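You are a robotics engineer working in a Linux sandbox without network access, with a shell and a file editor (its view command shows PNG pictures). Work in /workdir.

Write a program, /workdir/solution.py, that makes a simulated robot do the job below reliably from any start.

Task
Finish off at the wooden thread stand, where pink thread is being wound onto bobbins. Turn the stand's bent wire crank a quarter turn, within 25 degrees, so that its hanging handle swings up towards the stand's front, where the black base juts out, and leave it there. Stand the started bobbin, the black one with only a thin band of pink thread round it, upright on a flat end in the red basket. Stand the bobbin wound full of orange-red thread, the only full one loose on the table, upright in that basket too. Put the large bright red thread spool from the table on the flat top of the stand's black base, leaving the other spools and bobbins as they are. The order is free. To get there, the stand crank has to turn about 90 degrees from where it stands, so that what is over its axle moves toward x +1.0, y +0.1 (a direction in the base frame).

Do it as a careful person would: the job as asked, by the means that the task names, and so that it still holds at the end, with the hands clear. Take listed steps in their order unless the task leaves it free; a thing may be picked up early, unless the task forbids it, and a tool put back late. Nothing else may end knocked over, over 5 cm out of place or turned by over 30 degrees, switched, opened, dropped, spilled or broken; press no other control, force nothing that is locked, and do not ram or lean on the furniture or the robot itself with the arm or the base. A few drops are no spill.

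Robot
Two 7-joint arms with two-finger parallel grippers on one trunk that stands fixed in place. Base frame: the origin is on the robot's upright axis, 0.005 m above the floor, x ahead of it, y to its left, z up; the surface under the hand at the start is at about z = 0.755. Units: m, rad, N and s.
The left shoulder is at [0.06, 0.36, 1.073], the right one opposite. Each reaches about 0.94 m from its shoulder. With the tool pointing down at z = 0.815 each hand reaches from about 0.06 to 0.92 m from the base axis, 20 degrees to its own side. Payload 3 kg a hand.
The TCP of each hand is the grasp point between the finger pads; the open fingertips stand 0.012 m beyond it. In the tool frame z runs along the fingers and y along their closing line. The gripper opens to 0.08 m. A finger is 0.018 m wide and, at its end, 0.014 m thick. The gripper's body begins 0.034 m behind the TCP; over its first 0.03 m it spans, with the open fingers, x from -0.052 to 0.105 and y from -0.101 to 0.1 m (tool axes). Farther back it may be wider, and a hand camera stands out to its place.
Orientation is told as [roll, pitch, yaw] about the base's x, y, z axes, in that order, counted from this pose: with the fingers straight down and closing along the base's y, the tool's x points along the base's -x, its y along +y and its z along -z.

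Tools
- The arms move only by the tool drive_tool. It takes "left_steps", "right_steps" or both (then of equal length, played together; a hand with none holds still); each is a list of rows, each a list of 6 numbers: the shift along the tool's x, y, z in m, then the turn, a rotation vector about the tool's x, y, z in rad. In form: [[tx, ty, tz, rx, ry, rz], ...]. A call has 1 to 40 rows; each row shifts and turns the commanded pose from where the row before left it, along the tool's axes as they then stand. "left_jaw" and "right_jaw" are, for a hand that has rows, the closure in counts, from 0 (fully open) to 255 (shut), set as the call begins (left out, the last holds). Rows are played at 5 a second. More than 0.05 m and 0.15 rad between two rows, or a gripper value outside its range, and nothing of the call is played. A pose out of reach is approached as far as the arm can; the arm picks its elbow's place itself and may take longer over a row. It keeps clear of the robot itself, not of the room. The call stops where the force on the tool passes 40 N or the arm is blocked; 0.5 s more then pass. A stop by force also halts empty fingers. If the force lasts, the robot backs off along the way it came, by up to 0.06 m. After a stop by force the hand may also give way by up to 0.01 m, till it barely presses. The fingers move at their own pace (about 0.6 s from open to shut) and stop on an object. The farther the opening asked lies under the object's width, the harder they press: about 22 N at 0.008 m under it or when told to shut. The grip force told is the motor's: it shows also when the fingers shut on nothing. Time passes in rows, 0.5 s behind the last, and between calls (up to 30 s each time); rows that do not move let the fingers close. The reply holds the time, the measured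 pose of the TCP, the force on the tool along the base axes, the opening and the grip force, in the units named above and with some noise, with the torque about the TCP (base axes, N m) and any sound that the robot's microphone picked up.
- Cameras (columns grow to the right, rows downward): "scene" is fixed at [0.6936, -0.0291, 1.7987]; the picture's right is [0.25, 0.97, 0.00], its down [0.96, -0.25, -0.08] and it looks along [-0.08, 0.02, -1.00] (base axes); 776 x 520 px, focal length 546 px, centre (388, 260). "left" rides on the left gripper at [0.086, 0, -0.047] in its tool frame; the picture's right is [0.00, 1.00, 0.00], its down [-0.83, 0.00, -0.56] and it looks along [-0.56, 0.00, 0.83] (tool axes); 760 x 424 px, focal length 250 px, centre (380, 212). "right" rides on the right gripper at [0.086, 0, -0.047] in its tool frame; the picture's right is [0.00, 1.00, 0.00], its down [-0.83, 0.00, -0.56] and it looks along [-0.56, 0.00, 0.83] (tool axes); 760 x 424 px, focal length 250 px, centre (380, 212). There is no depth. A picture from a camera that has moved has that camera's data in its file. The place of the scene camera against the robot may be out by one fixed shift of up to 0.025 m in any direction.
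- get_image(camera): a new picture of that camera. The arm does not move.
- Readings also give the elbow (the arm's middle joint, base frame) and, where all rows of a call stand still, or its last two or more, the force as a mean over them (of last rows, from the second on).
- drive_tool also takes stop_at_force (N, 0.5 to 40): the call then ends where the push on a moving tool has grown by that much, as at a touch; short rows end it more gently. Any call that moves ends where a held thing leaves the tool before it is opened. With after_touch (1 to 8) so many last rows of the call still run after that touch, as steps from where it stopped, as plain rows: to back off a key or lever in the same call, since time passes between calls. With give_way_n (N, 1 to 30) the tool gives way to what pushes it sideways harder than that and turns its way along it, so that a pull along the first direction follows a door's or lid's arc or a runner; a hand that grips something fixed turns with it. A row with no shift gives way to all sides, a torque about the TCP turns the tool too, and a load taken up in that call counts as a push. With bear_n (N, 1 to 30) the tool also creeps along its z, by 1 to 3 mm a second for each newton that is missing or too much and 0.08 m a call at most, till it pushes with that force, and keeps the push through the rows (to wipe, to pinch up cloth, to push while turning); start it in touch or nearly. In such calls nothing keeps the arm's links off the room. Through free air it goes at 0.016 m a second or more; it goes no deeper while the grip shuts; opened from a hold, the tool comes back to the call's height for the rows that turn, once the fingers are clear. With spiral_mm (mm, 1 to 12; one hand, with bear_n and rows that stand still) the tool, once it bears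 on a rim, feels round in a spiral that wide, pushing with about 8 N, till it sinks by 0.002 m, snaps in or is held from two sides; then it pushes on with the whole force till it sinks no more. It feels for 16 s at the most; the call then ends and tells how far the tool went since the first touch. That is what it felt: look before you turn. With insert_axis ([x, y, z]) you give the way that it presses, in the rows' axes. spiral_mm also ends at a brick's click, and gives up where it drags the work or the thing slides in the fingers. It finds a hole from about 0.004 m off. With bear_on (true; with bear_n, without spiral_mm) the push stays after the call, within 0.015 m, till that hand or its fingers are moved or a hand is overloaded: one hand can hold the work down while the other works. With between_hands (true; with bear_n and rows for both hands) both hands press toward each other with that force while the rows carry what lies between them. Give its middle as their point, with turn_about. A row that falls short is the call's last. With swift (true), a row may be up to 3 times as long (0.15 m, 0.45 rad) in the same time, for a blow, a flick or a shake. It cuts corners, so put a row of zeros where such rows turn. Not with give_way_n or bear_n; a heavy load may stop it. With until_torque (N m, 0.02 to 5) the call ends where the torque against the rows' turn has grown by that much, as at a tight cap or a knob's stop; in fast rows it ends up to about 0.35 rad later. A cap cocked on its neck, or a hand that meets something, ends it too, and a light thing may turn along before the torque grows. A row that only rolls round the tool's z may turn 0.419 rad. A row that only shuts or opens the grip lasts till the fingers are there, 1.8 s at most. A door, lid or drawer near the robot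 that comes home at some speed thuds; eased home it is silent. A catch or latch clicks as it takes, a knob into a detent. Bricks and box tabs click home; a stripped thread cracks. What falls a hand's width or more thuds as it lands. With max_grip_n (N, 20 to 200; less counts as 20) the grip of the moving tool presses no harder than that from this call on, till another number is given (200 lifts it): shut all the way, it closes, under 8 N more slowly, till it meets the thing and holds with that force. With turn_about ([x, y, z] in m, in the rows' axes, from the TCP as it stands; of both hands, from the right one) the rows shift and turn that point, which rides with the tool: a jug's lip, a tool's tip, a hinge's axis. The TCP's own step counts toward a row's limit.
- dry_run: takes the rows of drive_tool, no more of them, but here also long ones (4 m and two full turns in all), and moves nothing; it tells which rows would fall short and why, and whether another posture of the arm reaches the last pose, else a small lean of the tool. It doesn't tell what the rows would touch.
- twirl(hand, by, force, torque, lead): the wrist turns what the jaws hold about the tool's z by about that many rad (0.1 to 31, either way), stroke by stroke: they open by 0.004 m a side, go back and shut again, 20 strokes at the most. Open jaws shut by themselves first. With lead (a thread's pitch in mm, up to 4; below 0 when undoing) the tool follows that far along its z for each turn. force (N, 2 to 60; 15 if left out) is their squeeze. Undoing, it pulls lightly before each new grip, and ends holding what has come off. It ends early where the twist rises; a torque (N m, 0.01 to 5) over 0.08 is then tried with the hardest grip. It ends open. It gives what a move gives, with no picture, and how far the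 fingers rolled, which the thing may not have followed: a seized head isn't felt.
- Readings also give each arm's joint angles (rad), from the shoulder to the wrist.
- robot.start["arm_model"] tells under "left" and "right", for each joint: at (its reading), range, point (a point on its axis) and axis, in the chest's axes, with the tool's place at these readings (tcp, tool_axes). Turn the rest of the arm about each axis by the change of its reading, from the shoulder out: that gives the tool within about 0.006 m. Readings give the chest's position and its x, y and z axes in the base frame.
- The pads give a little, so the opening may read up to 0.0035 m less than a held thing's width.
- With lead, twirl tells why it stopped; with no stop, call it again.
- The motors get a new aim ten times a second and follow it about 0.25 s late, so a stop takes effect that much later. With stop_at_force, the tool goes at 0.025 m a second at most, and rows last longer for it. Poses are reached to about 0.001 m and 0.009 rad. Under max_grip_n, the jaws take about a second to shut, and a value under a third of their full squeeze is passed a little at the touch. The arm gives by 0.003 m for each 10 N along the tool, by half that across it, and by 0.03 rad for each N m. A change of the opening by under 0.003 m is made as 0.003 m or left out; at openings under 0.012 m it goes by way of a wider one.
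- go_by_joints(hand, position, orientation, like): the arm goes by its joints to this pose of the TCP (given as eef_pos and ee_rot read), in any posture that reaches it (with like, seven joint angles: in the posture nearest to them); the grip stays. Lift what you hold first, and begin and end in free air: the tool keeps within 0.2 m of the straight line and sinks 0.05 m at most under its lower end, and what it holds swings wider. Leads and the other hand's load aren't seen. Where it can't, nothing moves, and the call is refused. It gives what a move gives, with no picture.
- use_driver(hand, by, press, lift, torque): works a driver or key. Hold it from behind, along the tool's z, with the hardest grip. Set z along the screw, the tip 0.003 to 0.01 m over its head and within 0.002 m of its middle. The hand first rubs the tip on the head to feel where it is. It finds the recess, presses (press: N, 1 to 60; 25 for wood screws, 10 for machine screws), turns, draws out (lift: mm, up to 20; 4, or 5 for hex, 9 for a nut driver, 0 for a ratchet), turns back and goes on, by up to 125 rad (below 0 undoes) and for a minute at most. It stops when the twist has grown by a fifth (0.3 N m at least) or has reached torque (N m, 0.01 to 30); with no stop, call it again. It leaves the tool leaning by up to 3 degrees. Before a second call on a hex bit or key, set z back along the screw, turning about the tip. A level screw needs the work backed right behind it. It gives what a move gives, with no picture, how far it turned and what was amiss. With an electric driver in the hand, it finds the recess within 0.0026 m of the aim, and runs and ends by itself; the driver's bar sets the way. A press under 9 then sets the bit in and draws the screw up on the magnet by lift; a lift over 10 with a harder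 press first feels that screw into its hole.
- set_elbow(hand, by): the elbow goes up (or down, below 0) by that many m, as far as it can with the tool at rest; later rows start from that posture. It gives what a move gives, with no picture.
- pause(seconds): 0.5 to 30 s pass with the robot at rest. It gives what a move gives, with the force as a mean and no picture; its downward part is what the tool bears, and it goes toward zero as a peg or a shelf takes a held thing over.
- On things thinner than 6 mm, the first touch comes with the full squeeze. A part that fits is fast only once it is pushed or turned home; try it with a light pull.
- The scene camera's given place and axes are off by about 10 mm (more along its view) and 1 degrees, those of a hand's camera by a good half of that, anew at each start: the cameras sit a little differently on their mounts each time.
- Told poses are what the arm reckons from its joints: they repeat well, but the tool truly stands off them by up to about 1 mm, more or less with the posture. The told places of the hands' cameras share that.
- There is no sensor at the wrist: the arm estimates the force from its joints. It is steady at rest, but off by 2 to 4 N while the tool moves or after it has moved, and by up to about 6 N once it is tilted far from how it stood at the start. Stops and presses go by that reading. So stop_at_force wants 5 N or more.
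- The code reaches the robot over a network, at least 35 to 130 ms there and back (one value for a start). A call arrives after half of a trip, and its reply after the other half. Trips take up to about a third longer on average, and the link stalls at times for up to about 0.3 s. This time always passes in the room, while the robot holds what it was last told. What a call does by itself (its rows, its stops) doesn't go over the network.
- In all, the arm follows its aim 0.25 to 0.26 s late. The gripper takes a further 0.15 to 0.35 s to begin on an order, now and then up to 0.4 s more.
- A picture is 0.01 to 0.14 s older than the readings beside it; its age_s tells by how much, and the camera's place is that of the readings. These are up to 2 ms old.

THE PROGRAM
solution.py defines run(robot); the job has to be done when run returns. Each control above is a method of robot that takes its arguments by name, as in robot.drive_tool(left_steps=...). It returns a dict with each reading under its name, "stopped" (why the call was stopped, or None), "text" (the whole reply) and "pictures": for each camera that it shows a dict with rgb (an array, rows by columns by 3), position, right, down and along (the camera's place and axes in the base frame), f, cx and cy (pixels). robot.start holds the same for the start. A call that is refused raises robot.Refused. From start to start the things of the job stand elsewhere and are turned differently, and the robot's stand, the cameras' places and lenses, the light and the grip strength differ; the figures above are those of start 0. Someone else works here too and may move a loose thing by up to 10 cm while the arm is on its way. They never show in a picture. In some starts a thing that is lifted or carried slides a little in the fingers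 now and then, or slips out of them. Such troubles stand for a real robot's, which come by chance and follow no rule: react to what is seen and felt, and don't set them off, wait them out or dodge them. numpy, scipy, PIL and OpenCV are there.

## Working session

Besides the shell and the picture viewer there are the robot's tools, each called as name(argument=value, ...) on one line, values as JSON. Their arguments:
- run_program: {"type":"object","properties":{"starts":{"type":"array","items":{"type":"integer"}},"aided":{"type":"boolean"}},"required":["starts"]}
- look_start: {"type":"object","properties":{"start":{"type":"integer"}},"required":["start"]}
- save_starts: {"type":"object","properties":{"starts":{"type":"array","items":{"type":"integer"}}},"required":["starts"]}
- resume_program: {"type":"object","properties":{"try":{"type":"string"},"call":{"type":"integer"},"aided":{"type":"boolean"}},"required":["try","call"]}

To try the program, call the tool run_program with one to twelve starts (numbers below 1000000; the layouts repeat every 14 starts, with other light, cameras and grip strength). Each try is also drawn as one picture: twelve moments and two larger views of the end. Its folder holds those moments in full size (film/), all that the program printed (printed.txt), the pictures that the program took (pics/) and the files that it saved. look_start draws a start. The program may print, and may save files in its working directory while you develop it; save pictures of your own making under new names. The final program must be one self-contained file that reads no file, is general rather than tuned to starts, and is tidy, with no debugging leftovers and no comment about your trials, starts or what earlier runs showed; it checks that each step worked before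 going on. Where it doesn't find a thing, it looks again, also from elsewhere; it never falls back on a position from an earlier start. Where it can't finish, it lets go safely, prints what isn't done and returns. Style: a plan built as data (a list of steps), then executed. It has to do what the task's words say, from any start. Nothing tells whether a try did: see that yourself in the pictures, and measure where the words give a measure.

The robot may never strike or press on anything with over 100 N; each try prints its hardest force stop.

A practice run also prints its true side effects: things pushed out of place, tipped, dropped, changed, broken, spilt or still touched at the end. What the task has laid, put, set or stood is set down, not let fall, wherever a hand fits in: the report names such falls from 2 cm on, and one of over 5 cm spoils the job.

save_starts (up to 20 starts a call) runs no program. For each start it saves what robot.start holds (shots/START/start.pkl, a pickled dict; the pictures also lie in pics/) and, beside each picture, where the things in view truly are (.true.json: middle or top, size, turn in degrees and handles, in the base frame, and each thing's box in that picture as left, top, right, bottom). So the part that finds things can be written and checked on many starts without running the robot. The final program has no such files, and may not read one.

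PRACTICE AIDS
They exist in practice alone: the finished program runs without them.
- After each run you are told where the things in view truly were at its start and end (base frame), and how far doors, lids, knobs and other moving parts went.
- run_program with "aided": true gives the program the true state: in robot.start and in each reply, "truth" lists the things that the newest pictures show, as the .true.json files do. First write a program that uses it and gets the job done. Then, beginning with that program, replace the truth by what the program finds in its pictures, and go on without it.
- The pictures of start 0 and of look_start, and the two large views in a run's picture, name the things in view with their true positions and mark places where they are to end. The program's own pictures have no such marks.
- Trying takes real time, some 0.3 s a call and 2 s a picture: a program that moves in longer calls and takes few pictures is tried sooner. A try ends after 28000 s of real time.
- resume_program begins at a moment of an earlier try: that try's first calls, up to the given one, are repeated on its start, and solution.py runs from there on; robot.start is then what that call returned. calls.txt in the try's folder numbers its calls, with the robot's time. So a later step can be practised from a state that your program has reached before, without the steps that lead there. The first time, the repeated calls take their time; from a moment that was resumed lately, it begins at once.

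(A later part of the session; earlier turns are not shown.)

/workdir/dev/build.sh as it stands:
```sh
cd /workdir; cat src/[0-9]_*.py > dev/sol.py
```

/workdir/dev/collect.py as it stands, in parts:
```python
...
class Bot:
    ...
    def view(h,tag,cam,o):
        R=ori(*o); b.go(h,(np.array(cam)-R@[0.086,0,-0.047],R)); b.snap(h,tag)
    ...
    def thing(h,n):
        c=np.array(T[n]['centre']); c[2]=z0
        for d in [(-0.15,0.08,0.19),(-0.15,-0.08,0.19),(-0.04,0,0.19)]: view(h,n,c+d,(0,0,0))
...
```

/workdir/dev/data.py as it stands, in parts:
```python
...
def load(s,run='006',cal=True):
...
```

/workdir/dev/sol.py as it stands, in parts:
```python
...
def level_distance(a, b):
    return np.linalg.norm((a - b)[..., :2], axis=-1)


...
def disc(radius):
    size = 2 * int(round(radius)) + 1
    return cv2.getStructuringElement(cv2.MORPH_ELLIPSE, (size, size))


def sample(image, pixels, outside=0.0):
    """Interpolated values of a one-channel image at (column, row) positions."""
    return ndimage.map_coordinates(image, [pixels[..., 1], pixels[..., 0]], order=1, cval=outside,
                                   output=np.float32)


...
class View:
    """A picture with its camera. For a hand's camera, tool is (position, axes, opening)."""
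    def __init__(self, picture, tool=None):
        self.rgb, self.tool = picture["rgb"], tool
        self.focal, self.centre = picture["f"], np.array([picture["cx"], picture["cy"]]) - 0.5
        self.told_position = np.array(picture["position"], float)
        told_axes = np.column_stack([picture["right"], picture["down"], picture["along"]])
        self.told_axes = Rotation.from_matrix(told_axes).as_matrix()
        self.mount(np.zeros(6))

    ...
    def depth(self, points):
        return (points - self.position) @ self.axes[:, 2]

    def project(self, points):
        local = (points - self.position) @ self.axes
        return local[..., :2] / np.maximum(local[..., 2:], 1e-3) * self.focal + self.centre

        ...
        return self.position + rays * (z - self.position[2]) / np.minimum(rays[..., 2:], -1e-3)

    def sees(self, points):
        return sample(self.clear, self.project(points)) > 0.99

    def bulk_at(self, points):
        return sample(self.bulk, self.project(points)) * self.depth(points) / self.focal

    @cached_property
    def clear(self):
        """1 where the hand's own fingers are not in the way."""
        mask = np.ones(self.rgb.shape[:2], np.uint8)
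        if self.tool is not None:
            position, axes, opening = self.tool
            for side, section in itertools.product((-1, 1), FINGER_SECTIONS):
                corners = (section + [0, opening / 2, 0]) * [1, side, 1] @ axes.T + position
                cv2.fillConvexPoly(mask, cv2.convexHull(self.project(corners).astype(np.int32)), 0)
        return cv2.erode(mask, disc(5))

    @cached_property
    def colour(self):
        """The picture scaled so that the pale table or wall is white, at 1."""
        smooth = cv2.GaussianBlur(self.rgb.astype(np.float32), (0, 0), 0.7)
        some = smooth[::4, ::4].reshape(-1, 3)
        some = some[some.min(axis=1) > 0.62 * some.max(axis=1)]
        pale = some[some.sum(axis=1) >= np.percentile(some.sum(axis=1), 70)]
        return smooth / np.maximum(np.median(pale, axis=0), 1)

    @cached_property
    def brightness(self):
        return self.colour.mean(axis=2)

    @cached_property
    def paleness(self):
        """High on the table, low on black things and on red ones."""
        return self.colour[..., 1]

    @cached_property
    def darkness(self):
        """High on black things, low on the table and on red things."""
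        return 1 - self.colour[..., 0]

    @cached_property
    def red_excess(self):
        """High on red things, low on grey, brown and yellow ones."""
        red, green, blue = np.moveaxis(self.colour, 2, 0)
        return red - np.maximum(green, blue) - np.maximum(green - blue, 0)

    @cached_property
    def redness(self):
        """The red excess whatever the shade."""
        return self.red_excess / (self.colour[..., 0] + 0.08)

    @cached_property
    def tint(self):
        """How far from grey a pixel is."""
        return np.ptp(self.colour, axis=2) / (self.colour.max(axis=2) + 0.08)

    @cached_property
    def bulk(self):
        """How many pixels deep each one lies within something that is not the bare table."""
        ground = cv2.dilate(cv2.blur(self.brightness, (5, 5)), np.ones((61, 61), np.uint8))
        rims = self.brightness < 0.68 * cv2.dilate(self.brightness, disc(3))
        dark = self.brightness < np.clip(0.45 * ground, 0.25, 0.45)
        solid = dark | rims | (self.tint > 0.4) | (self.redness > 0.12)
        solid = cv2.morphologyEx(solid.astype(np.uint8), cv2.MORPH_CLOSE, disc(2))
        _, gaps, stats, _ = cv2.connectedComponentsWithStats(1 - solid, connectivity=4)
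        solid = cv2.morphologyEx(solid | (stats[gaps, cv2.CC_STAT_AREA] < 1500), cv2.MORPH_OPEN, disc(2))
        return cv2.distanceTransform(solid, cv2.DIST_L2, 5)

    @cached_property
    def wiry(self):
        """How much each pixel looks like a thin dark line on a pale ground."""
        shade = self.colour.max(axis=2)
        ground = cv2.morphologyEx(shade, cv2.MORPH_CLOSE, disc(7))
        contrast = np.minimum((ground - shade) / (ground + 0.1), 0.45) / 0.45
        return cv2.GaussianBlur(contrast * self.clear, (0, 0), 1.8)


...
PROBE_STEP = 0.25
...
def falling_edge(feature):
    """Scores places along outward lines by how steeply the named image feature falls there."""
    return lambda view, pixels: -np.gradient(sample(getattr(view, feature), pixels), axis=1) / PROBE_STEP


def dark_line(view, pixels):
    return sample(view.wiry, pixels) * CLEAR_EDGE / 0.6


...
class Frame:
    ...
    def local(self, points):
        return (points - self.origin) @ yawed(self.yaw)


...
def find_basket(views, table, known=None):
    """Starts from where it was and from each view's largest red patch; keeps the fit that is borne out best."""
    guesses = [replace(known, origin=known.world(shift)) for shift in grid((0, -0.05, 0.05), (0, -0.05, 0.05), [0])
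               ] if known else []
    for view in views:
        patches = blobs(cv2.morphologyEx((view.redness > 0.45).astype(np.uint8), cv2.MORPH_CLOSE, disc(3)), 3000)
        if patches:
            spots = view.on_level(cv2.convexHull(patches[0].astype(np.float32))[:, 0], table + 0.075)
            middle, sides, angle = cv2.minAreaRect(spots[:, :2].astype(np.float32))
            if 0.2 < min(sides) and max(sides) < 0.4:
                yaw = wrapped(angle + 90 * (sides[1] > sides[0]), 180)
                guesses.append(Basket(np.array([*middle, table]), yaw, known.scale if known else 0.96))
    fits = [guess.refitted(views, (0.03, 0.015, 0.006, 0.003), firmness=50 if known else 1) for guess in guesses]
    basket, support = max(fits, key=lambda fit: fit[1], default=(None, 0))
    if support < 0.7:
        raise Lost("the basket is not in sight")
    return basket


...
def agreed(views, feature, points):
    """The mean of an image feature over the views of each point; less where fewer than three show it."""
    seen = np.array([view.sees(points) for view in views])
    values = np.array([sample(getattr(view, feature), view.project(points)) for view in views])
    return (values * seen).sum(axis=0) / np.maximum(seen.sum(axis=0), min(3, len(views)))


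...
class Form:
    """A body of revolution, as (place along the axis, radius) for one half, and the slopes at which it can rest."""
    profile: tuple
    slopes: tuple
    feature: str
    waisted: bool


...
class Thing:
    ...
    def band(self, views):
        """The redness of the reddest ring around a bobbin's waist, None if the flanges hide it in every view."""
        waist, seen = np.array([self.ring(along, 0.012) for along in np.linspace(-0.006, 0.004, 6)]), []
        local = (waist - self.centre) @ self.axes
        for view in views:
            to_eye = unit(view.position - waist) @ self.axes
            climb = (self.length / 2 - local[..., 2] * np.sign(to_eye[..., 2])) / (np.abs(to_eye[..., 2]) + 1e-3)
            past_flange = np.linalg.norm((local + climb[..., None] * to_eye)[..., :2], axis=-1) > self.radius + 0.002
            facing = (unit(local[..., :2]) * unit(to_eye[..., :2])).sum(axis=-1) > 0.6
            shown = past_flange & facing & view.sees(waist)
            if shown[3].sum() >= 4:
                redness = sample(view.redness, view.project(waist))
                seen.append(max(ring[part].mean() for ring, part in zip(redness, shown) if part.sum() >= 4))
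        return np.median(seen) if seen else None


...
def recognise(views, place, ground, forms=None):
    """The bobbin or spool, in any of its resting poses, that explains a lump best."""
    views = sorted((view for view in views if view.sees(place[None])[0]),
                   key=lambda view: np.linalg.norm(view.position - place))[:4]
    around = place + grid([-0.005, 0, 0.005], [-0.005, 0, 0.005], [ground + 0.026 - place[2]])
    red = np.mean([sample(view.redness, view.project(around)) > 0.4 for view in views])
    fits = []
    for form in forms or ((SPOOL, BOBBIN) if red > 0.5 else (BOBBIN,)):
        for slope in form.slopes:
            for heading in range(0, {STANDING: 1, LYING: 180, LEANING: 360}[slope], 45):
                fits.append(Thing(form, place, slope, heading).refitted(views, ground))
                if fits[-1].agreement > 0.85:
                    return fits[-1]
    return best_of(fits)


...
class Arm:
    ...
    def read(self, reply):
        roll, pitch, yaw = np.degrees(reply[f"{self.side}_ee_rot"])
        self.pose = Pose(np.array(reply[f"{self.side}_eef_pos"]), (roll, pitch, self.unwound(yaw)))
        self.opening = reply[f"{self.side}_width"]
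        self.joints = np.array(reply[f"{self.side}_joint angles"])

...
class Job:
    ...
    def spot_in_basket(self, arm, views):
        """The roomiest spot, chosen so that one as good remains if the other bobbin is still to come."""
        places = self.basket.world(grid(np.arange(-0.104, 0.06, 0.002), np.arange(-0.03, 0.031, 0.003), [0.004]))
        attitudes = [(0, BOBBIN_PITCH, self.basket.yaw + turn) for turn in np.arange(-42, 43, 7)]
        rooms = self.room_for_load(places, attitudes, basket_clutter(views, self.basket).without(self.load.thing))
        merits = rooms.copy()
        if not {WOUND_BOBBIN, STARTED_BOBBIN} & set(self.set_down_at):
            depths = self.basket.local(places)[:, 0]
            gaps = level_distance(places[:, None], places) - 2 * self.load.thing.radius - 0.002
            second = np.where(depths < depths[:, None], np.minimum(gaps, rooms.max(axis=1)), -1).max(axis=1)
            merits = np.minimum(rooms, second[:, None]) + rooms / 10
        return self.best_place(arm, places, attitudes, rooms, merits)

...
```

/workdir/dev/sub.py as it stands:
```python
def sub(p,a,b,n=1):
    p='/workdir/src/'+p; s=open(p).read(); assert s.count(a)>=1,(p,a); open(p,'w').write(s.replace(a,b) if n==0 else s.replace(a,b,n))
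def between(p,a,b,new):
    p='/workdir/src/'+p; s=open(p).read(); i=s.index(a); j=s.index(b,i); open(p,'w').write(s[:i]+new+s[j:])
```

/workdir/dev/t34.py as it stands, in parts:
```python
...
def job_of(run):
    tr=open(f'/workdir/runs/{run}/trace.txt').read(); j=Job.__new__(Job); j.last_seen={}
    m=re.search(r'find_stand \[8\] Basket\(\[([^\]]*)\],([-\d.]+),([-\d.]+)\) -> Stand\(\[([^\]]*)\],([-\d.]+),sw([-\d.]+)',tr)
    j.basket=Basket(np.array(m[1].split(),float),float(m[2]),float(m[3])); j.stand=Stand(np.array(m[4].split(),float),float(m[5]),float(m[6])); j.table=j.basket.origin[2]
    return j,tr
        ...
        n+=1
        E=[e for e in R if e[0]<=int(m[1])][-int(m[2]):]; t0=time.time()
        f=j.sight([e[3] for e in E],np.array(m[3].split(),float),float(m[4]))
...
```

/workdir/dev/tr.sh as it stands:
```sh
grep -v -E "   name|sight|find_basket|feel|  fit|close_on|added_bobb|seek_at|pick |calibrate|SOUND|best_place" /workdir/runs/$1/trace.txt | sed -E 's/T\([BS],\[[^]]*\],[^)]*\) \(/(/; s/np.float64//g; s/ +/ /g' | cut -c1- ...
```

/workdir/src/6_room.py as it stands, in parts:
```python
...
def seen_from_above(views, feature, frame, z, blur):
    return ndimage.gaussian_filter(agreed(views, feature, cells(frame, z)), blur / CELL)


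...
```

```bash
cd /workdir/dev && cp sol.py sol_before_mem.py && python - <<'E'
from sub import *
import re
between('2_view.py',"    @cached_property\n    def colour(self):","\n\nFINGER_SECTIONS",'''    @cached_property
    def white(self):
        """The colour of the pale table or wall."""
        some = self.smooth[::4, ::4].reshape(-1, 3).astype(np.float32)
        some = some[some.min(axis=1) > 0.62 * some.max(axis=1)]
        pale = some[some.sum(axis=1) >= np.percentile(some.sum(axis=1), 70)]
        return np.maximum(np.median(pale, axis=0), 1)

    @cached_property
    def bulk(self):
        """How deep each pixel lies within something that is not the bare table, in hundredths of a pixel."""
        brightness = self.brightness()
        ground = cv2.dilate(cv2.blur(brightness, (5, 5)), np.ones((61, 61), np.uint8))
        rims = brightness < 0.68 * cv2.dilate(brightness, disc(3))
        dark = brightness < np.clip(0.45 * ground, 0.25, 0.45)
        solid = dark | rims | (self.tint() > 0.4) | (self.redness() > 0.12)
        solid = cv2.morphologyEx(solid.astype(np.uint8), cv2.MORPH_CLOSE, disc(2))
        _, gaps, stats, _ = cv2.connectedComponentsWithStats(1 - solid, connectivity=4)
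        solid = cv2.morphologyEx(solid | (stats[gaps, cv2.CC_STAT_AREA] < 1500), cv2.MORPH_OPEN, disc(2))
        return (100 * np.minimum(cv2.distanceTransform(solid, cv2.DIST_L2, 5), 600)).astype(np.uint16)

    @cached_property
    def thin_lines(self):
        """How much each pixel looks like a thin dark line on a pale ground, up to 255."""
        shade = self.colour().max(axis=0)
        ground = cv2.morphologyEx(shade, cv2.MORPH_CLOSE, disc(7))
        contrast = np.minimum((ground - shade) / (ground + 0.1), 0.45) / 0.45
        return cv2.convertScaleAbs(cv2.GaussianBlur(contrast * self.clear, (0, 0), 1.8), alpha=255)

    # ---- features, at the given pixels or of the whole picture

    def colour(self, pixels=None):
        """Red, green and blue, each 1 on white."""
        return np.array([(channel if pixels is None else sample(channel, pixels)) / white
                         for channel, white in zip(np.moveaxis(self.smooth, 2, 0), self.white)], np.float32)

    def brightness(self, pixels=None):
        return self.colour(pixels).mean(axis=0)

    def paleness(self, pixels):
        """High on the table, low on black things and on red ones."""
        return sample(self.smooth[..., 1], pixels) / self.white[1]

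    def darkness(self, pixels):
        """High on black things, low on the table and on red things."""
        return 1 - sample(self.smooth[..., 0], pixels) / self.white[0]

    def red_excess(self, pixels=None):
        """High on red things, low on grey, brown and yellow ones."""
        red, green, blue = self.colour(pixels)
        return red - np.maximum(green, blue) - np.maximum(green - blue, 0)

    def redness(self, pixels=None):
        """The red excess whatever the shade."""
        return self.red_excess(pixels) / (self.colour(pixels)[0] + 0.08)

    def tint(self, pixels=None):
        """How far from grey the colour is."""
        colour = self.colour(pixels)
        return np.ptp(colour, axis=0) / (colour.max(axis=0) + 0.08)

    def wiry(self, pixels):
        return sample(self.thin_lines, pixels) / 255
''')
sub('2_view.py','''        self.rgb, self.tool = picture["rgb"], tool
''','''        self.rgb, self.tool = np.ascontiguousarray(picture["rgb"], np.uint8), tool
        self.smooth = cv2.GaussianBlur(self.rgb, (0, 0), 0.7)
''')
sub('2_view.py',"return sample(self.bulk, self.project(points)) * self.depth(points) / self.focal","return sample(self.bulk, self.project(points)) / 100 * self.depth(points) / self.focal")
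sub('3_fit.py','''by how steeply the named image feature falls there."""
    return lambda view, pixels: -np.gradient(sample(getattr(view, feature), pixels), axis=1) / PROBE_STEP''','''by how steeply a feature falls there."""
    return lambda view, pixels: -np.gradient(feature(view, pixels), axis=1) / PROBE_STEP''')
sub('3_fit.py',"sample(view.wiry, pixels)","view.wiry(pixels)")
sub('4_scene.py',"(view.redness > 0.45)","(view.redness() > 0.45)")
sub('4_scene.py',"sample(getattr(view, feature), view.project(points))","feature(view, view.project(points))")
sub('4_scene.py',"The mean of an image feature","The mean of a feature")
sub('5_things.py',"sample(view.redness, view.project(waist))","view.redness(view.project(waist))")
sub('5_things.py',"sample(view.redness, view.project(around))","view.redness(view.project(around))")
sub('5_things.py',"    feature: str","    feature: callable")
for f in ('4_scene.py','5_things.py','6_room.py'):
    p='/workdir/src/'+f; s=open(p).read()
    open(p,'w').write(re.sub(r'"(red_excess|wiry|redness|darkness|paleness|brightness|tint)"',r'View.\1',s))
sub('8_job.py','''            depths = self.basket.local(places)[:, 0]
            gaps = level_distance(places[:, None], places) - 2 * self.load.thing.radius - 0.002
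            second = np.where(depths < depths[:, None], np.minimum(gaps, rooms.max(axis=1)), -1).max(axis=1)
            merits = np.minimum(rooms, second[:, None]) + rooms / 10
''','''            depths, best_rooms = self.basket.local(places)[:, 0], rooms.max(axis=1)
            for k, place in enumerate(places):
                gaps = level_distance(places, place) - 2 * self.load.thing.radius - 0.002
                remaining = np.minimum(gaps, best_rooms)[depths < depths[k]].max(initial=-1)
                merits[k] = np.minimum(rooms[k], remaining) + rooms[k] / 10
''')
E
sh build.sh; awk 'length>120' sol.py; grep -n "sample(view\." sol.py; python t48.py
```

```text
        brightness, tint = (seen_from_above([view], feature, stand, level, 0.001) for feature in (View.brightness, View.tint))
295:    scores = score(view, probes) * (sample(view.clear, probes) > 0.99)
import anon 43 peak 91 numpy peak 0 cpu 0.6
cal anon 111 peak 201 numpy peak 30 cpu 4.9
cal anon 117 peak 219 numpy peak 45 cpu 8.9
basket anon 117 peak 219 numpy peak 38 cpu 10.2
stand anon 118 peak 219 numpy peak 54 cpu 12.2
refit anon 118 peak 219 numpy peak 46 cpu 12.4
sight anon 133 peak 219 numpy peak 84 cpu 19.0
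inspect anon 133 peak 219 numpy peak 64 cpu 20.2
spot anon 146 peak 219 numpy peak 79 cpu 21.7
[ 0.0077 -0.0081  0.0035  0.004  -0.0014 -0.0097] [ 0.0068 -0.0087  0.0067 -0.0035  0.0072  0.0089] Stand(origin=array([ 0.9479, -0.0058,  0.9664]), yaw=np.float64(-7.677006150273494), swing=np.float64(14.081584849431826)) {'wound bobbin': array([ 0.5155, -0.0115,  0.7666]), 'large spool': array([0.5401, 0.1422, 0.7718]), 'started bobbin': array([0.6581, 0.0257, 0.7662])}
```

```bash
cd /workdir/dev && python - <<'E'
from sub import *
sub('6_room.py','''        brightness, tint = (seen_from_above([view], feature, stand, level, 0.001) for feature in (View.brightness, View.tint))
''','''        brightness, tint = (seen_from_above([view], feature, stand, level, 0.001)
                            for feature in (View.brightness, View.tint))
''')
E
sh build.sh; export NOB=1; sed -i 's/j.last_seen={}$/j.last_seen={}; j.first_views=[]; j.feet={}/' t34.py; sed -i 's/E=\[e for e in R if e\[0\]<=int(m\[1\])\]\[-int(m\[2\]):\]; t0/j.first_views=[e[3] for e in R[:16]]; E=[e for e in R if e[0]<=int(m[1])][-int(m[2]):]; t0/' t34.py
(python t34.py 017_start14 017_start22 018_start26 > a.txt 2>&1 &  python t46.py 023_start14 027_start107 > b.txt 2>&1; wait); cat a.txt | cut -c1-130; cut -c1-110 b.txt | grep -v " 0 $"; sh tr.sh 029_start205 | head -16; python - <<'E'
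import pickle
J=pickle.load(open('/workdir/runs/029_start205/joints.pkl','rb'))
for j in J:
    if 50<=j[0]<=58: print(j[0],j[1],j[3],j[7])
E
```

```text
start14 35 16 2.5s la 0/6 1.00/1.00 d1 | wo 90/0 1.00/1.00 d2 | st 90/0 1.00/1.00 d0
start14 45 2 0.1s wo 90/0 1.00/0.99 d1 | st 90/0 1.00/1.00 d1
start14 73 2 0.1s la 0/6 0.98/0.98 d2 | st 90/0 1.00/1.00 d1
start14 106 2 0.1s la 0/6 1.00/0.99 d1
start22 35 16 2.6s wo 90/0 1.00/0.99 d1 | la 0/-6 1.00/1.00 d1 | st 90/0 1.00/1.00 d1
start22 45 2 0.3s wo 90/0 1.00/1.00 d1 | la 0/-5 1.00/0.94 d1
start22 73 2 0.3s la 0/-6 1.00/1.00 d0 | st 90/0 1.00/1.00 d1
start22 106 2 0.7s la 0/-6 1.00/0.99 d1
start26 35 16 2.2s la 0/2 1.00/1.00 d1 | wo 90/0 1.00/0.96 d1 | st 90/0 1.00/0.99 d1
start26 45 2 0.2s wo 90/0 1.00/1.00 d1 | st 90/0 1.00/1.00 d1
start26 73 2 0.1s la 0/2 1.00/1.00 d0 | st 90/0 1.00/1.00 d1
start26 85 2 0.1s la 0/2 1.00/0.98 d1 | st 90/0 1.00/1.00 d1
start26 91 2 0.1s la 0/2 1.00/1.00 d1
start26 115 10 3.5s la 0/2 1.00/0.99 d0 | st 90/0 1.00/1.00 d1
start26 120 2 0.3s la 0/2 1.00/1.00 d1
start26 144 10 2.4s la 0/2 1.00/0.99 d0 | st 90/0 1.00/1.00 d1
start26 150 2 0.3s la 0/2 1.00/1.00 d1
023_start14 61 1 90 ch0.43 0.98/0.93 d0 tilt180
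023_start14 87 1 90 ch0.42 0.97/0.89 d1 tilt180
023_start14 139 1 90 ch0.53 0.98/0.97 d0 tilt180
023_start14 163 2 90 ch0.54 0.98/0.91 d0 tilt180 | 0 ch0.32 0.79/0.77 d1 tilt90
023_start14 185 2 90 ch0.53 0.98/0.94 d1 tilt180 | 0 ch0.50 0.97/0.94 d1 tilt90
023_start14 214 1 90 ch0.54 0.97/0.95 d0 tilt180
023_start14 272 2 90 ch0.53 0.97/0.93 d1 tilt180 | 90 ch0.46 1.00/0.99 d0 tilt0 | 0 ch0.13 0.65/0.56 d30 tilt0
027_start107 67 0 90 ch0.40 0.98/0.89 [ 0.7183 -0.2195]
027_start107 94 0 90 ch0.38 0.99/0.97 [ 0.6963 -0.1886] | 90 ch0.33 0.80/0.76 [ 0.6671 -0.2423]
027_start107 152 0 90 ch0.37 1.00/1.00 [ 0.6967 -0.1887] | 90 ch0.33 0.81/0.76 [ 0.6671 -0.2424]
027_start107 184 0 90 ch0.38 0.99/0.99 [ 0.6967 -0.1888]
027_start107 210 0 90 ch0.39 0.86/0.81 [ 0.7301 -0.2033] | 90 ch0.38 0.91/0.89 [ 0.6964 -0.1885]
#35 t49 find_stand [8] Basket([ 0.7689 -0.2057 0.7639],-9.1,0.947) -> Stand([0.9292 0.0242 0.9784],-4.4,sw12.2) 
#45 t69 locate wound bobbin right -> (T(B,[ 0.4394 -0.0187 0.7779],90/0,s0.935,sup0.99/0.97),.) 
#46 t69 best_grasp right (FOR_BASKET) -> (FOR_BASKET,P([ 0.4394 -0.0187 0.7867],[ 0. 14. 0.])) 
#54 t82 STOPPED stopped in row 6 (right hand): the held thing left the tool; the commanded pose is now the measured one
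While trying to stand the wound bobbin in the basket: it slipped out of the fingers.
#69 t104 locate wound bobbin right -> (T(B,[0.4331 0.0091 0.7802],0/102,s0.931,sup1.00/1.00),.) 
#69 t104 best_grasp right (FOR_BASKET) -> (None,None) 
#70 t110 best_grasp left (UPRIGHTING,LAYING) -> (None,None) 
#71 t110 best_grasp right (UPRIGHTING,LAYING) -> (UPRIGHTING,P([0.4331 0.0091 0.7822],[ 0. 50. 102.5])) 
#89 t149 set_down right P([ 0.4286 -0.1011 0.7813],[ 0. -27. 38.7]) -> [ 0.429 -0.0998 0.7817] 
#101 t171 locate wound bobbin right -> (T(B,[ 0.4262 -0.1002 0.778 ],90/0,s0.938,sup0.97/0.97),.) 
#102 t171 best_grasp right (FOR_BASKET) -> (FOR_BASKET,P([ 0.4262 -0.1002 0.7869],[ 0. 14. 0.])) 
#116 t202 set_down right P([ 0.7218 -0.219 0.7905],[ 0. 14. 33.1]) -> [ 0.7225 -0.2183 0.7821] 
#127 t219 locate started bobbin right -> (T(B,[0.513 0.0379 0.7777],90/0,s0.929,sup1.00/1.00),.) 
#128 t219 best_grasp right (FOR_BASKET) -> (FOR_BASKET,P([0.513 0.0379 0.7865],[ 0. 14. 0.])) 
#142 t286 set_down right P([ 0.698 -0.1881 0.7899],[ 0. 14. -37.1]) -> [ 0.6987 -0.1879 0.7812] 
50 /pick/feel [0.4403, -0.018, 0.7869] 0.047
51 /pick/close_on [0.4402, -0.0181, 0.787] 0.0318
52 /pick [0.4397, -0.0181, 0.831] 0.0318
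54  [0.4886, -0.0537, 0.899] 0.0172
55  [0.4884, -0.0537, 0.8992] 0.0796
56  [0.6989, -0.144, 0.9667] 0.0796
58  [0.683, -0.2424, 0.9679] 0.0796
```

```bash
cd /workdir && sh dev/build.sh && cp dev/sol.py solution.py && awk 'length>120' solution.py && python -c "import solution" && wc -l solution.py && cat solution.py | sed -n 1,520p
```

```text
1566 solution.py
"""Finish off at the thread stand: two bobbins into the basket, the spool onto the base, the crank up.

Everything is measured with the hand cameras, whose mounts are calibrated from the first pictures.
Lengths are in metres and angles in degrees. An attitude is (roll, pitch, yaw) of the tool; a positive
pitch raises the hand's camera, a negative one points the fingers forward.
"""
import contextlib
import itertools
from dataclasses import dataclass, replace
from functools import cached_property

import cv2
import numpy as np
from scipy import ndimage
from scipy.optimize import least_squares
from scipy.spatial.transform import Rotation

UP = np.array([0.0, 0.0, 1.0])
TOOL_DOWN = np.diag([-1.0, 1.0, -1.0])
CAMERA_IN_TOOL = np.array([0.086, 0.0, -0.047])
FINGERTIP = 0.012
FULL_OPENING = 0.08
GRIP_FORCE = 22


class Trouble(Exception):
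    """A step went wrong in a way that is worth another look and another try."""


class Slip(Trouble):
    """A held thing has left the fingers."""


class Lost(Trouble):
    """The basket or the stand is not where it was expected."""


# ---------------------------------------------------------------- geometry

def yawed(angle):
    c, s = np.cos(np.radians(angle)), np.sin(np.radians(angle))
    return np.array([[c, -s, 0.0], [s, c, 0.0], [0.0, 0.0, 1.0]])


def tool_axes(attitude):
    return Rotation.from_euler("xyz", attitude, degrees=True).as_matrix() @ TOOL_DOWN


def wrapped(angle, period=360.0):
    return (angle + period / 2) % period - period / 2


def unit(vectors):
    return vectors / np.maximum(np.linalg.norm(vectors, axis=-1, keepdims=True), 1e-12)


def level_distance(a, b):
    return np.linalg.norm((a - b)[..., :2], axis=-1)


def grid(*axes):
    """All combinations of the given coordinates, one point per row."""
    return np.stack(np.meshgrid(*axes, indexing="ij"), axis=-1).reshape(-1, len(axes)).astype(float)


def line(start, end, count):
    return np.linspace(np.asarray(start, float), np.asarray(end, float), count)


def box_distance(points, low, high):
    """Signed distance to a box, negative inside."""
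    beyond = np.maximum(np.asarray(low) - points, points - np.asarray(high))
    return np.linalg.norm(np.maximum(beyond, 0), axis=-1) + np.minimum(beyond.max(axis=-1), 0)


def disc(radius):
    size = 2 * int(round(radius)) + 1
    return cv2.getStructuringElement(cv2.MORPH_ELLIPSE, (size, size))


def sample(image, pixels, outside=0.0):
    """Interpolated values of a one-channel image at (column, row) positions."""
    return ndimage.map_coordinates(image, [pixels[..., 1], pixels[..., 0]], order=1, cval=outside,
                                   output=np.float32)


def blobs(mask, least_area):
    """The connected parts of a mask as arrays of (column, row), the largest first."""
    count, labels, stats, _ = cv2.connectedComponentsWithStats(mask.astype(np.uint8))
    order = sorted(range(1, count), key=lambda k: -stats[k, cv2.CC_STAT_AREA])
    return [np.argwhere(labels == k)[:, ::-1].astype(float) for k in order
            if stats[k, cv2.CC_STAT_AREA] >= least_area]


# ---------------------------------------------------------------- pictures

class View:
    """A picture with its camera. For a hand's camera, tool is (position, axes, opening)."""

    def __init__(self, picture, tool=None):
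        self.rgb, self.tool = np.ascontiguousarray(picture["rgb"], np.uint8), tool
        self.smooth = cv2.GaussianBlur(self.rgb, (0, 0), 0.7)
        self.focal, self.centre = picture["f"], np.array([picture["cx"], picture["cy"]]) - 0.5
        self.told_position = np.array(picture["position"], float)
        told_axes = np.column_stack([picture["right"], picture["down"], picture["along"]])
        self.told_axes = Rotation.from_matrix(told_axes).as_matrix()
        self.mount(np.zeros(6))

    def mount(self, error):
        """Correct the camera by its mounting error: a turn and a shift in its own axes."""
        self.axes = self.told_axes @ Rotation.from_rotvec(error[:3]).as_matrix()
        self.position = self.told_position + self.told_axes @ error[3:]
        self.__dict__.pop("clear", None)

    def rays(self, pixels):
        flat = (np.asarray(pixels, float) - self.centre) / self.focal
        return unit(np.concatenate([flat, np.ones_like(flat[..., :1])], axis=-1) @ self.axes.T)

    def depth(self, points):
        return (points - self.position) @ self.axes[:, 2]

    def project(self, points):
        local = (points - self.position) @ self.axes
        return local[..., :2] / np.maximum(local[..., 2:], 1e-3) * self.focal + self.centre

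    def on_level(self, pixels, z):
        rays = self.rays(pixels)
        return self.position + rays * (z - self.position[2]) / np.minimum(rays[..., 2:], -1e-3)

    def sees(self, points):
        return sample(self.clear, self.project(points)) > 0.99

    def bulk_at(self, points):
        return sample(self.bulk, self.project(points)) / 100 * self.depth(points) / self.focal

    @cached_property
    def clear(self):
        """1 where the hand's own fingers are not in the way."""
        mask = np.ones(self.rgb.shape[:2], np.uint8)
        if self.tool is not None:
            position, axes, opening = self.tool
            for side, section in itertools.product((-1, 1), FINGER_SECTIONS):
                corners = (section + [0, opening / 2, 0]) * [1, side, 1] @ axes.T + position
                cv2.fillConvexPoly(mask, cv2.convexHull(self.project(corners).astype(np.int32)), 0)
        return cv2.erode(mask, disc(5))

    @cached_property
    def white(self):
        """The colour of the pale table or wall."""
        some = self.smooth[::4, ::4].reshape(-1, 3).astype(np.float32)
        some = some[some.min(axis=1) > 0.62 * some.max(axis=1)]
        pale = some[some.sum(axis=1) >= np.percentile(some.sum(axis=1), 70)]
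        return np.maximum(np.median(pale, axis=0), 1)

    @cached_property
    def bulk(self):
        """How deep each pixel lies within something that is not the bare table, in hundredths of a pixel."""
        brightness = self.brightness()
        ground = cv2.dilate(cv2.blur(brightness, (5, 5)), np.ones((61, 61), np.uint8))
        rims = brightness < 0.68 * cv2.dilate(brightness, disc(3))
        dark = brightness < np.clip(0.45 * ground, 0.25, 0.45)
        solid = dark | rims | (self.tint() > 0.4) | (self.redness() > 0.12)
        solid = cv2.morphologyEx(solid.astype(np.uint8), cv2.MORPH_CLOSE, disc(2))
        _, gaps, stats, _ = cv2.connectedComponentsWithStats(1 - solid, connectivity=4)
        solid = cv2.morphologyEx(solid | (stats[gaps, cv2.CC_STAT_AREA] < 1500), cv2.MORPH_OPEN, disc(2))
        return (100 * np.minimum(cv2.distanceTransform(solid, cv2.DIST_L2, 5), 600)).astype(np.uint16)

    @cached_property
    def thin_lines(self):
        """How much each pixel looks like a thin dark line on a pale ground, up to 255."""
        shade = self.colour().max(axis=0)
        ground = cv2.morphologyEx(shade, cv2.MORPH_CLOSE, disc(7))
        contrast = np.minimum((ground - shade) / (ground + 0.1), 0.45) / 0.45
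        return cv2.convertScaleAbs(cv2.GaussianBlur(contrast * self.clear, (0, 0), 1.8), alpha=255)

    # ---- features, at the given pixels or of the whole picture

    def colour(self, pixels=None):
        """Red, green and blue, each 1 on white."""
        return np.array([(channel if pixels is None else sample(channel, pixels)) / white
                         for channel, white in zip(np.moveaxis(self.smooth, 2, 0), self.white)], np.float32)

    def brightness(self, pixels=None):
        return self.colour(pixels).mean(axis=0)

    def paleness(self, pixels):
        """High on the table, low on black things and on red ones."""
        return sample(self.smooth[..., 1], pixels) / self.white[1]

    def darkness(self, pixels):
        """High on black things, low on the table and on red things."""
        return 1 - sample(self.smooth[..., 0], pixels) / self.white[0]

    def red_excess(self, pixels=None):
        """High on red things, low on grey, brown and yellow ones."""
        red, green, blue = self.colour(pixels)
        return red - np.maximum(green, blue) - np.maximum(green - blue, 0)

    def redness(self, pixels=None):
        """The red excess whatever the shade."""
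        return self.red_excess(pixels) / (self.colour(pixels)[0] + 0.08)

    def tint(self, pixels=None):
        """How far from grey the colour is."""
        colour = self.colour(pixels)
        return np.ptp(colour, axis=0) / (colour.max(axis=0) + 0.08)

    def wiry(self, pixels):
        return sample(self.thin_lines, pixels) / 255


FINGER_SECTIONS = [
    grid((-0.010, 0.010), (-0.001, 0.016), (0.012, -0.006)),
    np.vstack([grid((-0.010, 0.010), (0.004, 0.016), (-0.004,)), grid((-0.012, 0.012), (0.012, 0.027), (-0.024,))]),
    grid((-0.012, 0.012), (0.0, 0.027), (-0.024, -0.04)),
]


def epipolar_misses(first, second, pixels_a, pixels_b):
    """By how many pixels the rays of matched points miss each other."""
    rays_a, rays_b = first.rays(pixels_a), second.rays(pixels_b)
    across_a = np.cross(second.position - first.position, rays_a)
    across_b = np.cross(second.position - first.position, rays_b)
    size = np.sqrt((across_a ** 2).sum(axis=1) + (across_b ** 2).sum(axis=1))
    return (across_a * rays_b).sum(axis=1) / size * first.focal


def calibrate(views):
    """The mounting error of a hand's camera that makes the rays of matched features meet."""
    sift, features, pairs = cv2.SIFT_create(2500, contrastThreshold=0.02, enable_precise_upscale=True), [], []
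    for view in views:
        grey = (np.sqrt(np.clip(view.rgb.mean(axis=2) / np.percentile(view.rgb, 98), 0, 1)) * 255).astype(np.uint8)
        points, codes = sift.detectAndCompute(grey, cv2.erode(view.clear, disc(12)))
        features.append((np.array([point.pt for point in points]), np.sqrt(codes / codes.sum(axis=1)[:, None])))
    for (a, (pixels_a, codes_a)), (b, (pixels_b, codes_b)) in itertools.combinations(zip(views, features), 2):
        if np.linalg.norm(a.position - b.position) < 0.03:
            continue
        matches = np.array([(best.queryIdx, best.trainIdx)
                            for best, second in cv2.BFMatcher().knnMatch(codes_a, codes_b, k=2)
                            if best.distance < 0.75 * second.distance], int).reshape(-1, 2)
        matched_a, matched_b = pixels_a[matches[:, 0]], pixels_b[matches[:, 1]]
        near = np.abs(epipolar_misses(a, b, matched_a, matched_b)) < 12
        pairs.append((a, b, matched_a[near], matched_b[near]))

    def misses(error):
        for view in views:
            view.mount(error)
        return np.concatenate([epipolar_misses(*pair) for pair in pairs] + [error / 0.03])

    error = np.zeros(6)
    for tolerance in (3.0, 1.0, 0.4):
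        error = least_squares(misses, error, loss="cauchy", f_scale=tolerance, x_scale=0.01).x
    if np.count_nonzero(np.abs(misses(error)) < 1) < 120:
        raise Trouble("too few features to calibrate the camera")
    return error


# ---------------------------------------------------------------- fitting shapes to pictures

PROBE_STEP = 0.25
CLEAR_EDGE = 0.05


def hull_segments(pixels):
    corners = cv2.convexHull(pixels.astype(np.float32), returnPoints=False)[:, 0]
    return np.column_stack([corners, np.roll(corners, -1)])


def falling_edge(feature):
    """Scores places along outward lines by how steeply a feature falls there."""
    return lambda view, pixels: -np.gradient(feature(view, pixels), axis=1) / PROBE_STEP


def dark_line(view, pixels):
    return view.wiry(pixels) * CLEAR_EDGE / 0.6


def match_edges(view, points, segments_of, score, reach):
    """For marks spread along a model's drawing: their recipe, their normal, the nearest edge and its strength."""
    pixels = view.project(points)
    segments = segments_of(pixels)
    spans = pixels[segments[:, 1]] - pixels[segments[:, 0]]
    lengths = np.linalg.norm(spans, axis=1) + 1e-9
    places = np.linspace(0, lengths.sum(), int(np.clip(lengths.sum() / 3, 12, 160)), endpoint=False)
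    which = np.searchsorted(np.cumsum(lengths), places, side="right")
    share = 1 - (np.cumsum(lengths)[which] - places) / lengths[which]
    corners = np.eye(len(points))
    recipe = corners[segments[which, 0]] * (1 - share[:, None]) + corners[segments[which, 1]] * share[:, None]
    marks = recipe @ points
    seen = view.sees(marks) & (view.depth(marks) > 0.04)
    recipe, marks, normals = recipe[seen], marks[seen], unit(spans[which][seen])[:, ::-1] * [1, -1]
    width = np.clip(reach * view.focal / max(view.depth(points).mean(), 0.04), 2.0, 30.0)
    offsets = np.arange(-width, width + PROBE_STEP / 2, PROBE_STEP)
    probes = view.project(marks)[:, None] + offsets[:, None] * normals[:, None]
    scores = score(view, probes) * (sample(view.clear, probes) > 0.99)
    best = np.argmax(scores * np.exp(-0.7 * (offsets / width) ** 2), axis=1)
    rows = np.arange(len(best))
    return recipe, normals, probes[rows, best], np.clip(scores[rows, best] / CLEAR_EDGE, 0, 1)


def fit_shape(views, shape, segments_of, score, start, spread, reaches):
    """Adjust a shape's parameters till its drawing lies on the pictures' edges.

    Returns the parameters and, for each view, the share of the drawing that the picture bears out.
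    """
    start, spread = np.array(start, float), np.array(spread, float)
    parameters = start

    def gaps(values, matches):
        points = shape(values)
        return [((view.project(recipe @ points) - found) * normals).sum(axis=1)
                for view, (recipe, normals, found, _) in zip(views, matches)]

    def misses(values, matches, softness):
        gap = np.concatenate(gaps(values, matches))
        strength = np.concatenate([match[3] for match in matches])
        return np.concatenate([strength * gap / np.hypot(1, gap / softness), (values - start) / spread])

    for reach in reaches:
        matches = [match_edges(view, shape(parameters), segments_of, score, reach) for view in views]
        parameters = least_squares(misses, parameters, x_scale=spread, max_nfev=12,
                                   args=(matches, max(reach * 300, 0.7))).x
    support = [np.sum(match[3] * (np.abs(gap) < 1.2)) / len(gap) if len(gap) >= 10 else np.nan
               for gap, match in zip(gaps(parameters, matches), matches)]
    return parameters, np.array(support)


def typical(support, share=0.5):
    """The mean support in the better share of the views that show the shape at all."""
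    shown = np.sort(support[~np.isnan(support)])
    return shown[int(len(shown) * (1 - share)):].mean() if len(shown) else 0.0


# ---------------------------------------------------------------- the basket

@dataclass
class Frame:
    """Level axes whose x points away from the robot."""
    origin: np.ndarray
    yaw: float

    def world(self, local):
        return self.origin + np.asarray(local, float) @ yawed(self.yaw).T

    def local(self, points):
        return (points - self.origin) @ yawed(self.yaw)


def rounded_rectangle(half_length, half_width, radius, z):
    angles = np.radians(np.repeat([0, 90, 180, 270], 5) + np.tile(np.linspace(0, 90, 5), 4))
    signs = np.repeat([[1, 1], [-1, 1], [-1, -1], [1, -1]], 5, axis=0)
    arcs = radius * np.column_stack([np.cos(angles), np.sin(angles)])
    flat = signs * [half_length - radius, half_width - radius] + arcs
    return np.column_stack([flat, np.full(len(flat), z)])


@dataclass
class Basket(Frame):
    """The origin is on the table under the basket's middle; the shape is given at scale 1."""
    scale: float

    OUTLINE = np.vstack([rounded_rectangle(0.158, 0.128, 0.025, 0.080),
                         rounded_rectangle(0.158, 0.128, 0.025, 0.069),
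                         rounded_rectangle(0.133, 0.103, 0.015, 0.0)])
    # Corners of the part where its bobbins stand two high.
    STACK = ((0.03, 0.03, 0.0), (0.14, 0.11, 0.066))

    @property
    def floor(self):
        return self.origin[2] + 0.004

    def beyond_rim(self, points):
        """Level distance outside the rim's outer edge, negative within it."""
        corner = np.array([0.133, 0.103]) * self.scale
        return box_distance(self.local(points)[..., :2], -corner, corner) - 0.025 * self.scale

    def hides(self, place, eye):
        """Whether it stands between an eye and a small thing outside it."""
        climb = (self.origin[2] + 0.08 * self.scale - place[2]) / (eye[2] - place[2])
        return self.beyond_rim(place + climb * (eye - place)) < 0.012

    def distance(self, points):
        local, outside = self.local(points) / self.scale, self.beyond_rim(points)
        wall = np.interp(local[..., 2], (0, 0.08), (0.028, 0.013)) * self.scale
        top = np.where(np.abs(local[..., 1]) < 0.06, 0.088, 0.080)
        sides = np.maximum(np.maximum(outside, -outside - wall), (local[..., 2] - top) * self.scale)
        return np.minimum(sides, box_distance(local, *self.STACK))

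    def refitted(self, views, reaches, firmness=1.0):
        """The best fit near this one and its support. Firmness holds on to the known size and height."""
        def shape(values):
            return Frame(values[:3], values[3]).world(self.OUTLINE * values[4])

        values, support = fit_shape(views, shape, hull_segments, falling_edge(View.red_excess),
                                    [*self.origin, self.yaw, self.scale],
                                    [0.02, 0.02, 0.01 / firmness, 10, 0.03 / firmness], reaches)
        return Basket(values[:3], values[3], values[4]), typical(support)


def find_basket(views, table, known=None):
    """Starts from where it was and from each view's largest red patch; keeps the fit that is borne out best."""
    guesses = [replace(known, origin=known.world(shift)) for shift in grid((0, -0.05, 0.05), (0, -0.05, 0.05), [0])
               ] if known else []
    for view in views:
        patches = blobs(cv2.morphologyEx((view.redness() > 0.45).astype(np.uint8), cv2.MORPH_CLOSE, disc(3)), 3000)
        if patches:
            spots = view.on_level(cv2.convexHull(patches[0].astype(np.float32))[:, 0], table + 0.075)
            middle, sides, angle = cv2.minAreaRect(spots[:, :2].astype(np.float32))
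            if 0.2 < min(sides) and max(sides) < 0.4:
                yaw = wrapped(angle + 90 * (sides[1] > sides[0]), 180)
                guesses.append(Basket(np.array([*middle, table]), yaw, known.scale if known else 0.96))
    fits = [guess.refitted(views, (0.03, 0.015, 0.006, 0.003), firmness=50 if known else 1) for guess in guesses]
    basket, support = max(fits, key=lambda fit: fit[1], default=(None, 0))
    if support < 0.7:
        raise Lost("the basket is not in sight")
    return basket


# ---------------------------------------------------------------- the stand

@dataclass
class Stand(Frame):
    """The origin is the middle of the axle. The swing is the crank's angle from hanging, towards the front."""
    swing: float

    AXLE_HEIGHT = 0.214
    BASE_TOP = -0.136
    FLAT_TOP = ((-0.125, -0.088), (0.0, 0.085))
    ELBOW = np.array([0.0, -0.193, 0.0])
    # Corners of the wire as (distance from the axle, place along it), and the stretches between them that show.
    WIRE = np.array([(0, 0.080), (0, 0.050), (0, -0.055), (0, -0.085), (0, -0.125), (0, -0.186), (0.007, -0.193),
                     (0.078, -0.193), (0.085, -0.186), (0.085, -0.169), (0.082, -0.164), (0.068, -0.154)])
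    STRETCHES = np.array([(0, 1), (2, 3), (4, 5), (6, 7), (8, 9), (10, 11)])

    # Corners of the base, the spools piled at its back, both posts, the axle and the wall behind.
    SOLIDS = [((-0.13, -0.088, -0.3), (0.06, 0.088, BASE_TOP)), ((-0.01, -0.088, -0.3), (0.06, 0.088, -0.06)),
              ((-0.018, -0.113, -0.3), (0.018, -0.092, 0.014)), ((-0.018, 0.09, -0.3), (0.018, 0.11, 0.031)),
              ((-0.012, -0.196, -0.012), (0.012, 0.11, 0.012)), ((0.06, -1, -1), (1, 1, 1))]

    @property
    def base_top(self):
        return self.origin[2] + self.BASE_TOP

    def distance(self, points):
        crank = self.local(self.wire()[6:])
        solids = self.SOLIDS + [(crank.min(axis=0) - 0.003, crank.max(axis=0) + 0.003)]
        local = self.local(points)
        return np.min([box_distance(local, *corners) for corners in solids], axis=0)

    def on_crank(self, radius, along=ELBOW[1], swing=None):
        angle = np.radians(self.swing if swing is None else swing)
        local = np.broadcast_arrays(-radius * np.sin(angle), along, -radius * np.cos(angle))
        return self.world(np.stack(local, axis=-1))

    def wire(self):
        return self.on_crank(*self.WIRE.T)

    @classmethod
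    def from_elbow(cls, elbow, yaw, swing):
        return cls(elbow - yawed(yaw) @ cls.ELBOW, yaw, swing)

    def swung(self, views, most=180):
        """The same stand with the swing at which the views show the crank's arm best, and how well they do."""
        swings = np.arange(-45, most, 2.0)[:, None]
        arm = self.on_crank(np.linspace(0.02, 0.08, 7), swing=swings)
        handle = self.on_crank(0.085, np.array([-0.18, -0.17]), swings)
        merits = agreed(views, View.wiry, np.concatenate([arm, handle], axis=1)).mean(axis=1)
        return replace(self, swing=swings[merits.argmax(), 0]), merits.max()

    def refitted(self, views, reaches, firmness=1.0):
        def placed(values):
            return Stand.from_elbow(values[:3], *values[3:])

        values, support = fit_shape(views, lambda values: placed(values).wire(), lambda _: self.STRETCHES, dark_line,
                                    [*self.world(self.ELBOW), self.yaw, self.swing],
                                    [*np.array([0.01, 0.01, 0.01, 5]) / firmness, 20], reaches)
        return placed(values), typical(support)

    def confirmed(self, views):
        """The same stand, adjusted to close views, which have to show it about where it was."""
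        stand, support = self.refitted(views, (0.004, 0.002, 0.002), firmness=10)
        if support < 0.75 or level_distance(stand.origin, self.origin) > 0.01:
            raise Lost("the stand is not seen where it was")
        return stand


def agreed(views, feature, points):
    """The mean of a feature over the views of each point; less where fewer than three show it."""
    seen = np.array([view.sees(points) for view in views])
    values = np.array([feature(view, view.project(points)) for view in views])
    return (values * seen).sum(axis=0) / np.maximum(seen.sum(axis=0), min(3, len(views)))


def find_stand(views, basket, most_swing):
    """Looks around the basket for the crank's bent wire, with the pink supply spool on its axle."""
    elbows = basket.world(grid(np.arange(-0.1, 0.35, 0.003), np.arange(-0.3, 0.4, 0.003),
                               Stand.AXLE_HEIGHT + np.array([-0.006, -0.003, 0, 0.003, 0.006])))
    elbows = elbows[np.argsort(-agreed(views, View.wiry, elbows))[:3000]]
    yaws = np.arange(-24, 25, 1.5)
    bare, wound = np.array([0.01, 0.025, 0.04, 0.055, 0.115, 0.13]), np.array([0.17, 0.19, 0.21])
    axles = np.array([agreed(views, View.wiry, elbows[:, None] + bare[:, None] * yawed(yaw)[:, 1]).mean(axis=1)
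                      + agreed(views, View.redness, elbows[:, None] + wound[:, None] * yawed(yaw)[:, 1]).min(axis=1)
                      for yaw in yaws])
    guesses = []
    for k in np.argsort(-axles.max(axis=0))[:150]:
        stand, merit = Stand.from_elbow(elbows[k], yaws[axles[:, k].argmax()], 0).swung(views, most_swing)
        guesses.append((axles[:, k].max() + merit, stand))
    guesses.sort(key=lambda guess: -guess[0])
    stand, support = max((guess.refitted(views, (0.008, 0.004, 0.002)) for _, guess in guesses[:3]),
                         key=lambda fit: fit[1])
    if support < 0.6:
        raise Lost("the crank is not in sight")
    return stand


# ---------------------------------------------------------------- the loose things

WOUND_BOBBIN, STARTED_BOBBIN, LARGE_SPOOL = "wound bobbin", "started bobbin", "large spool"
```

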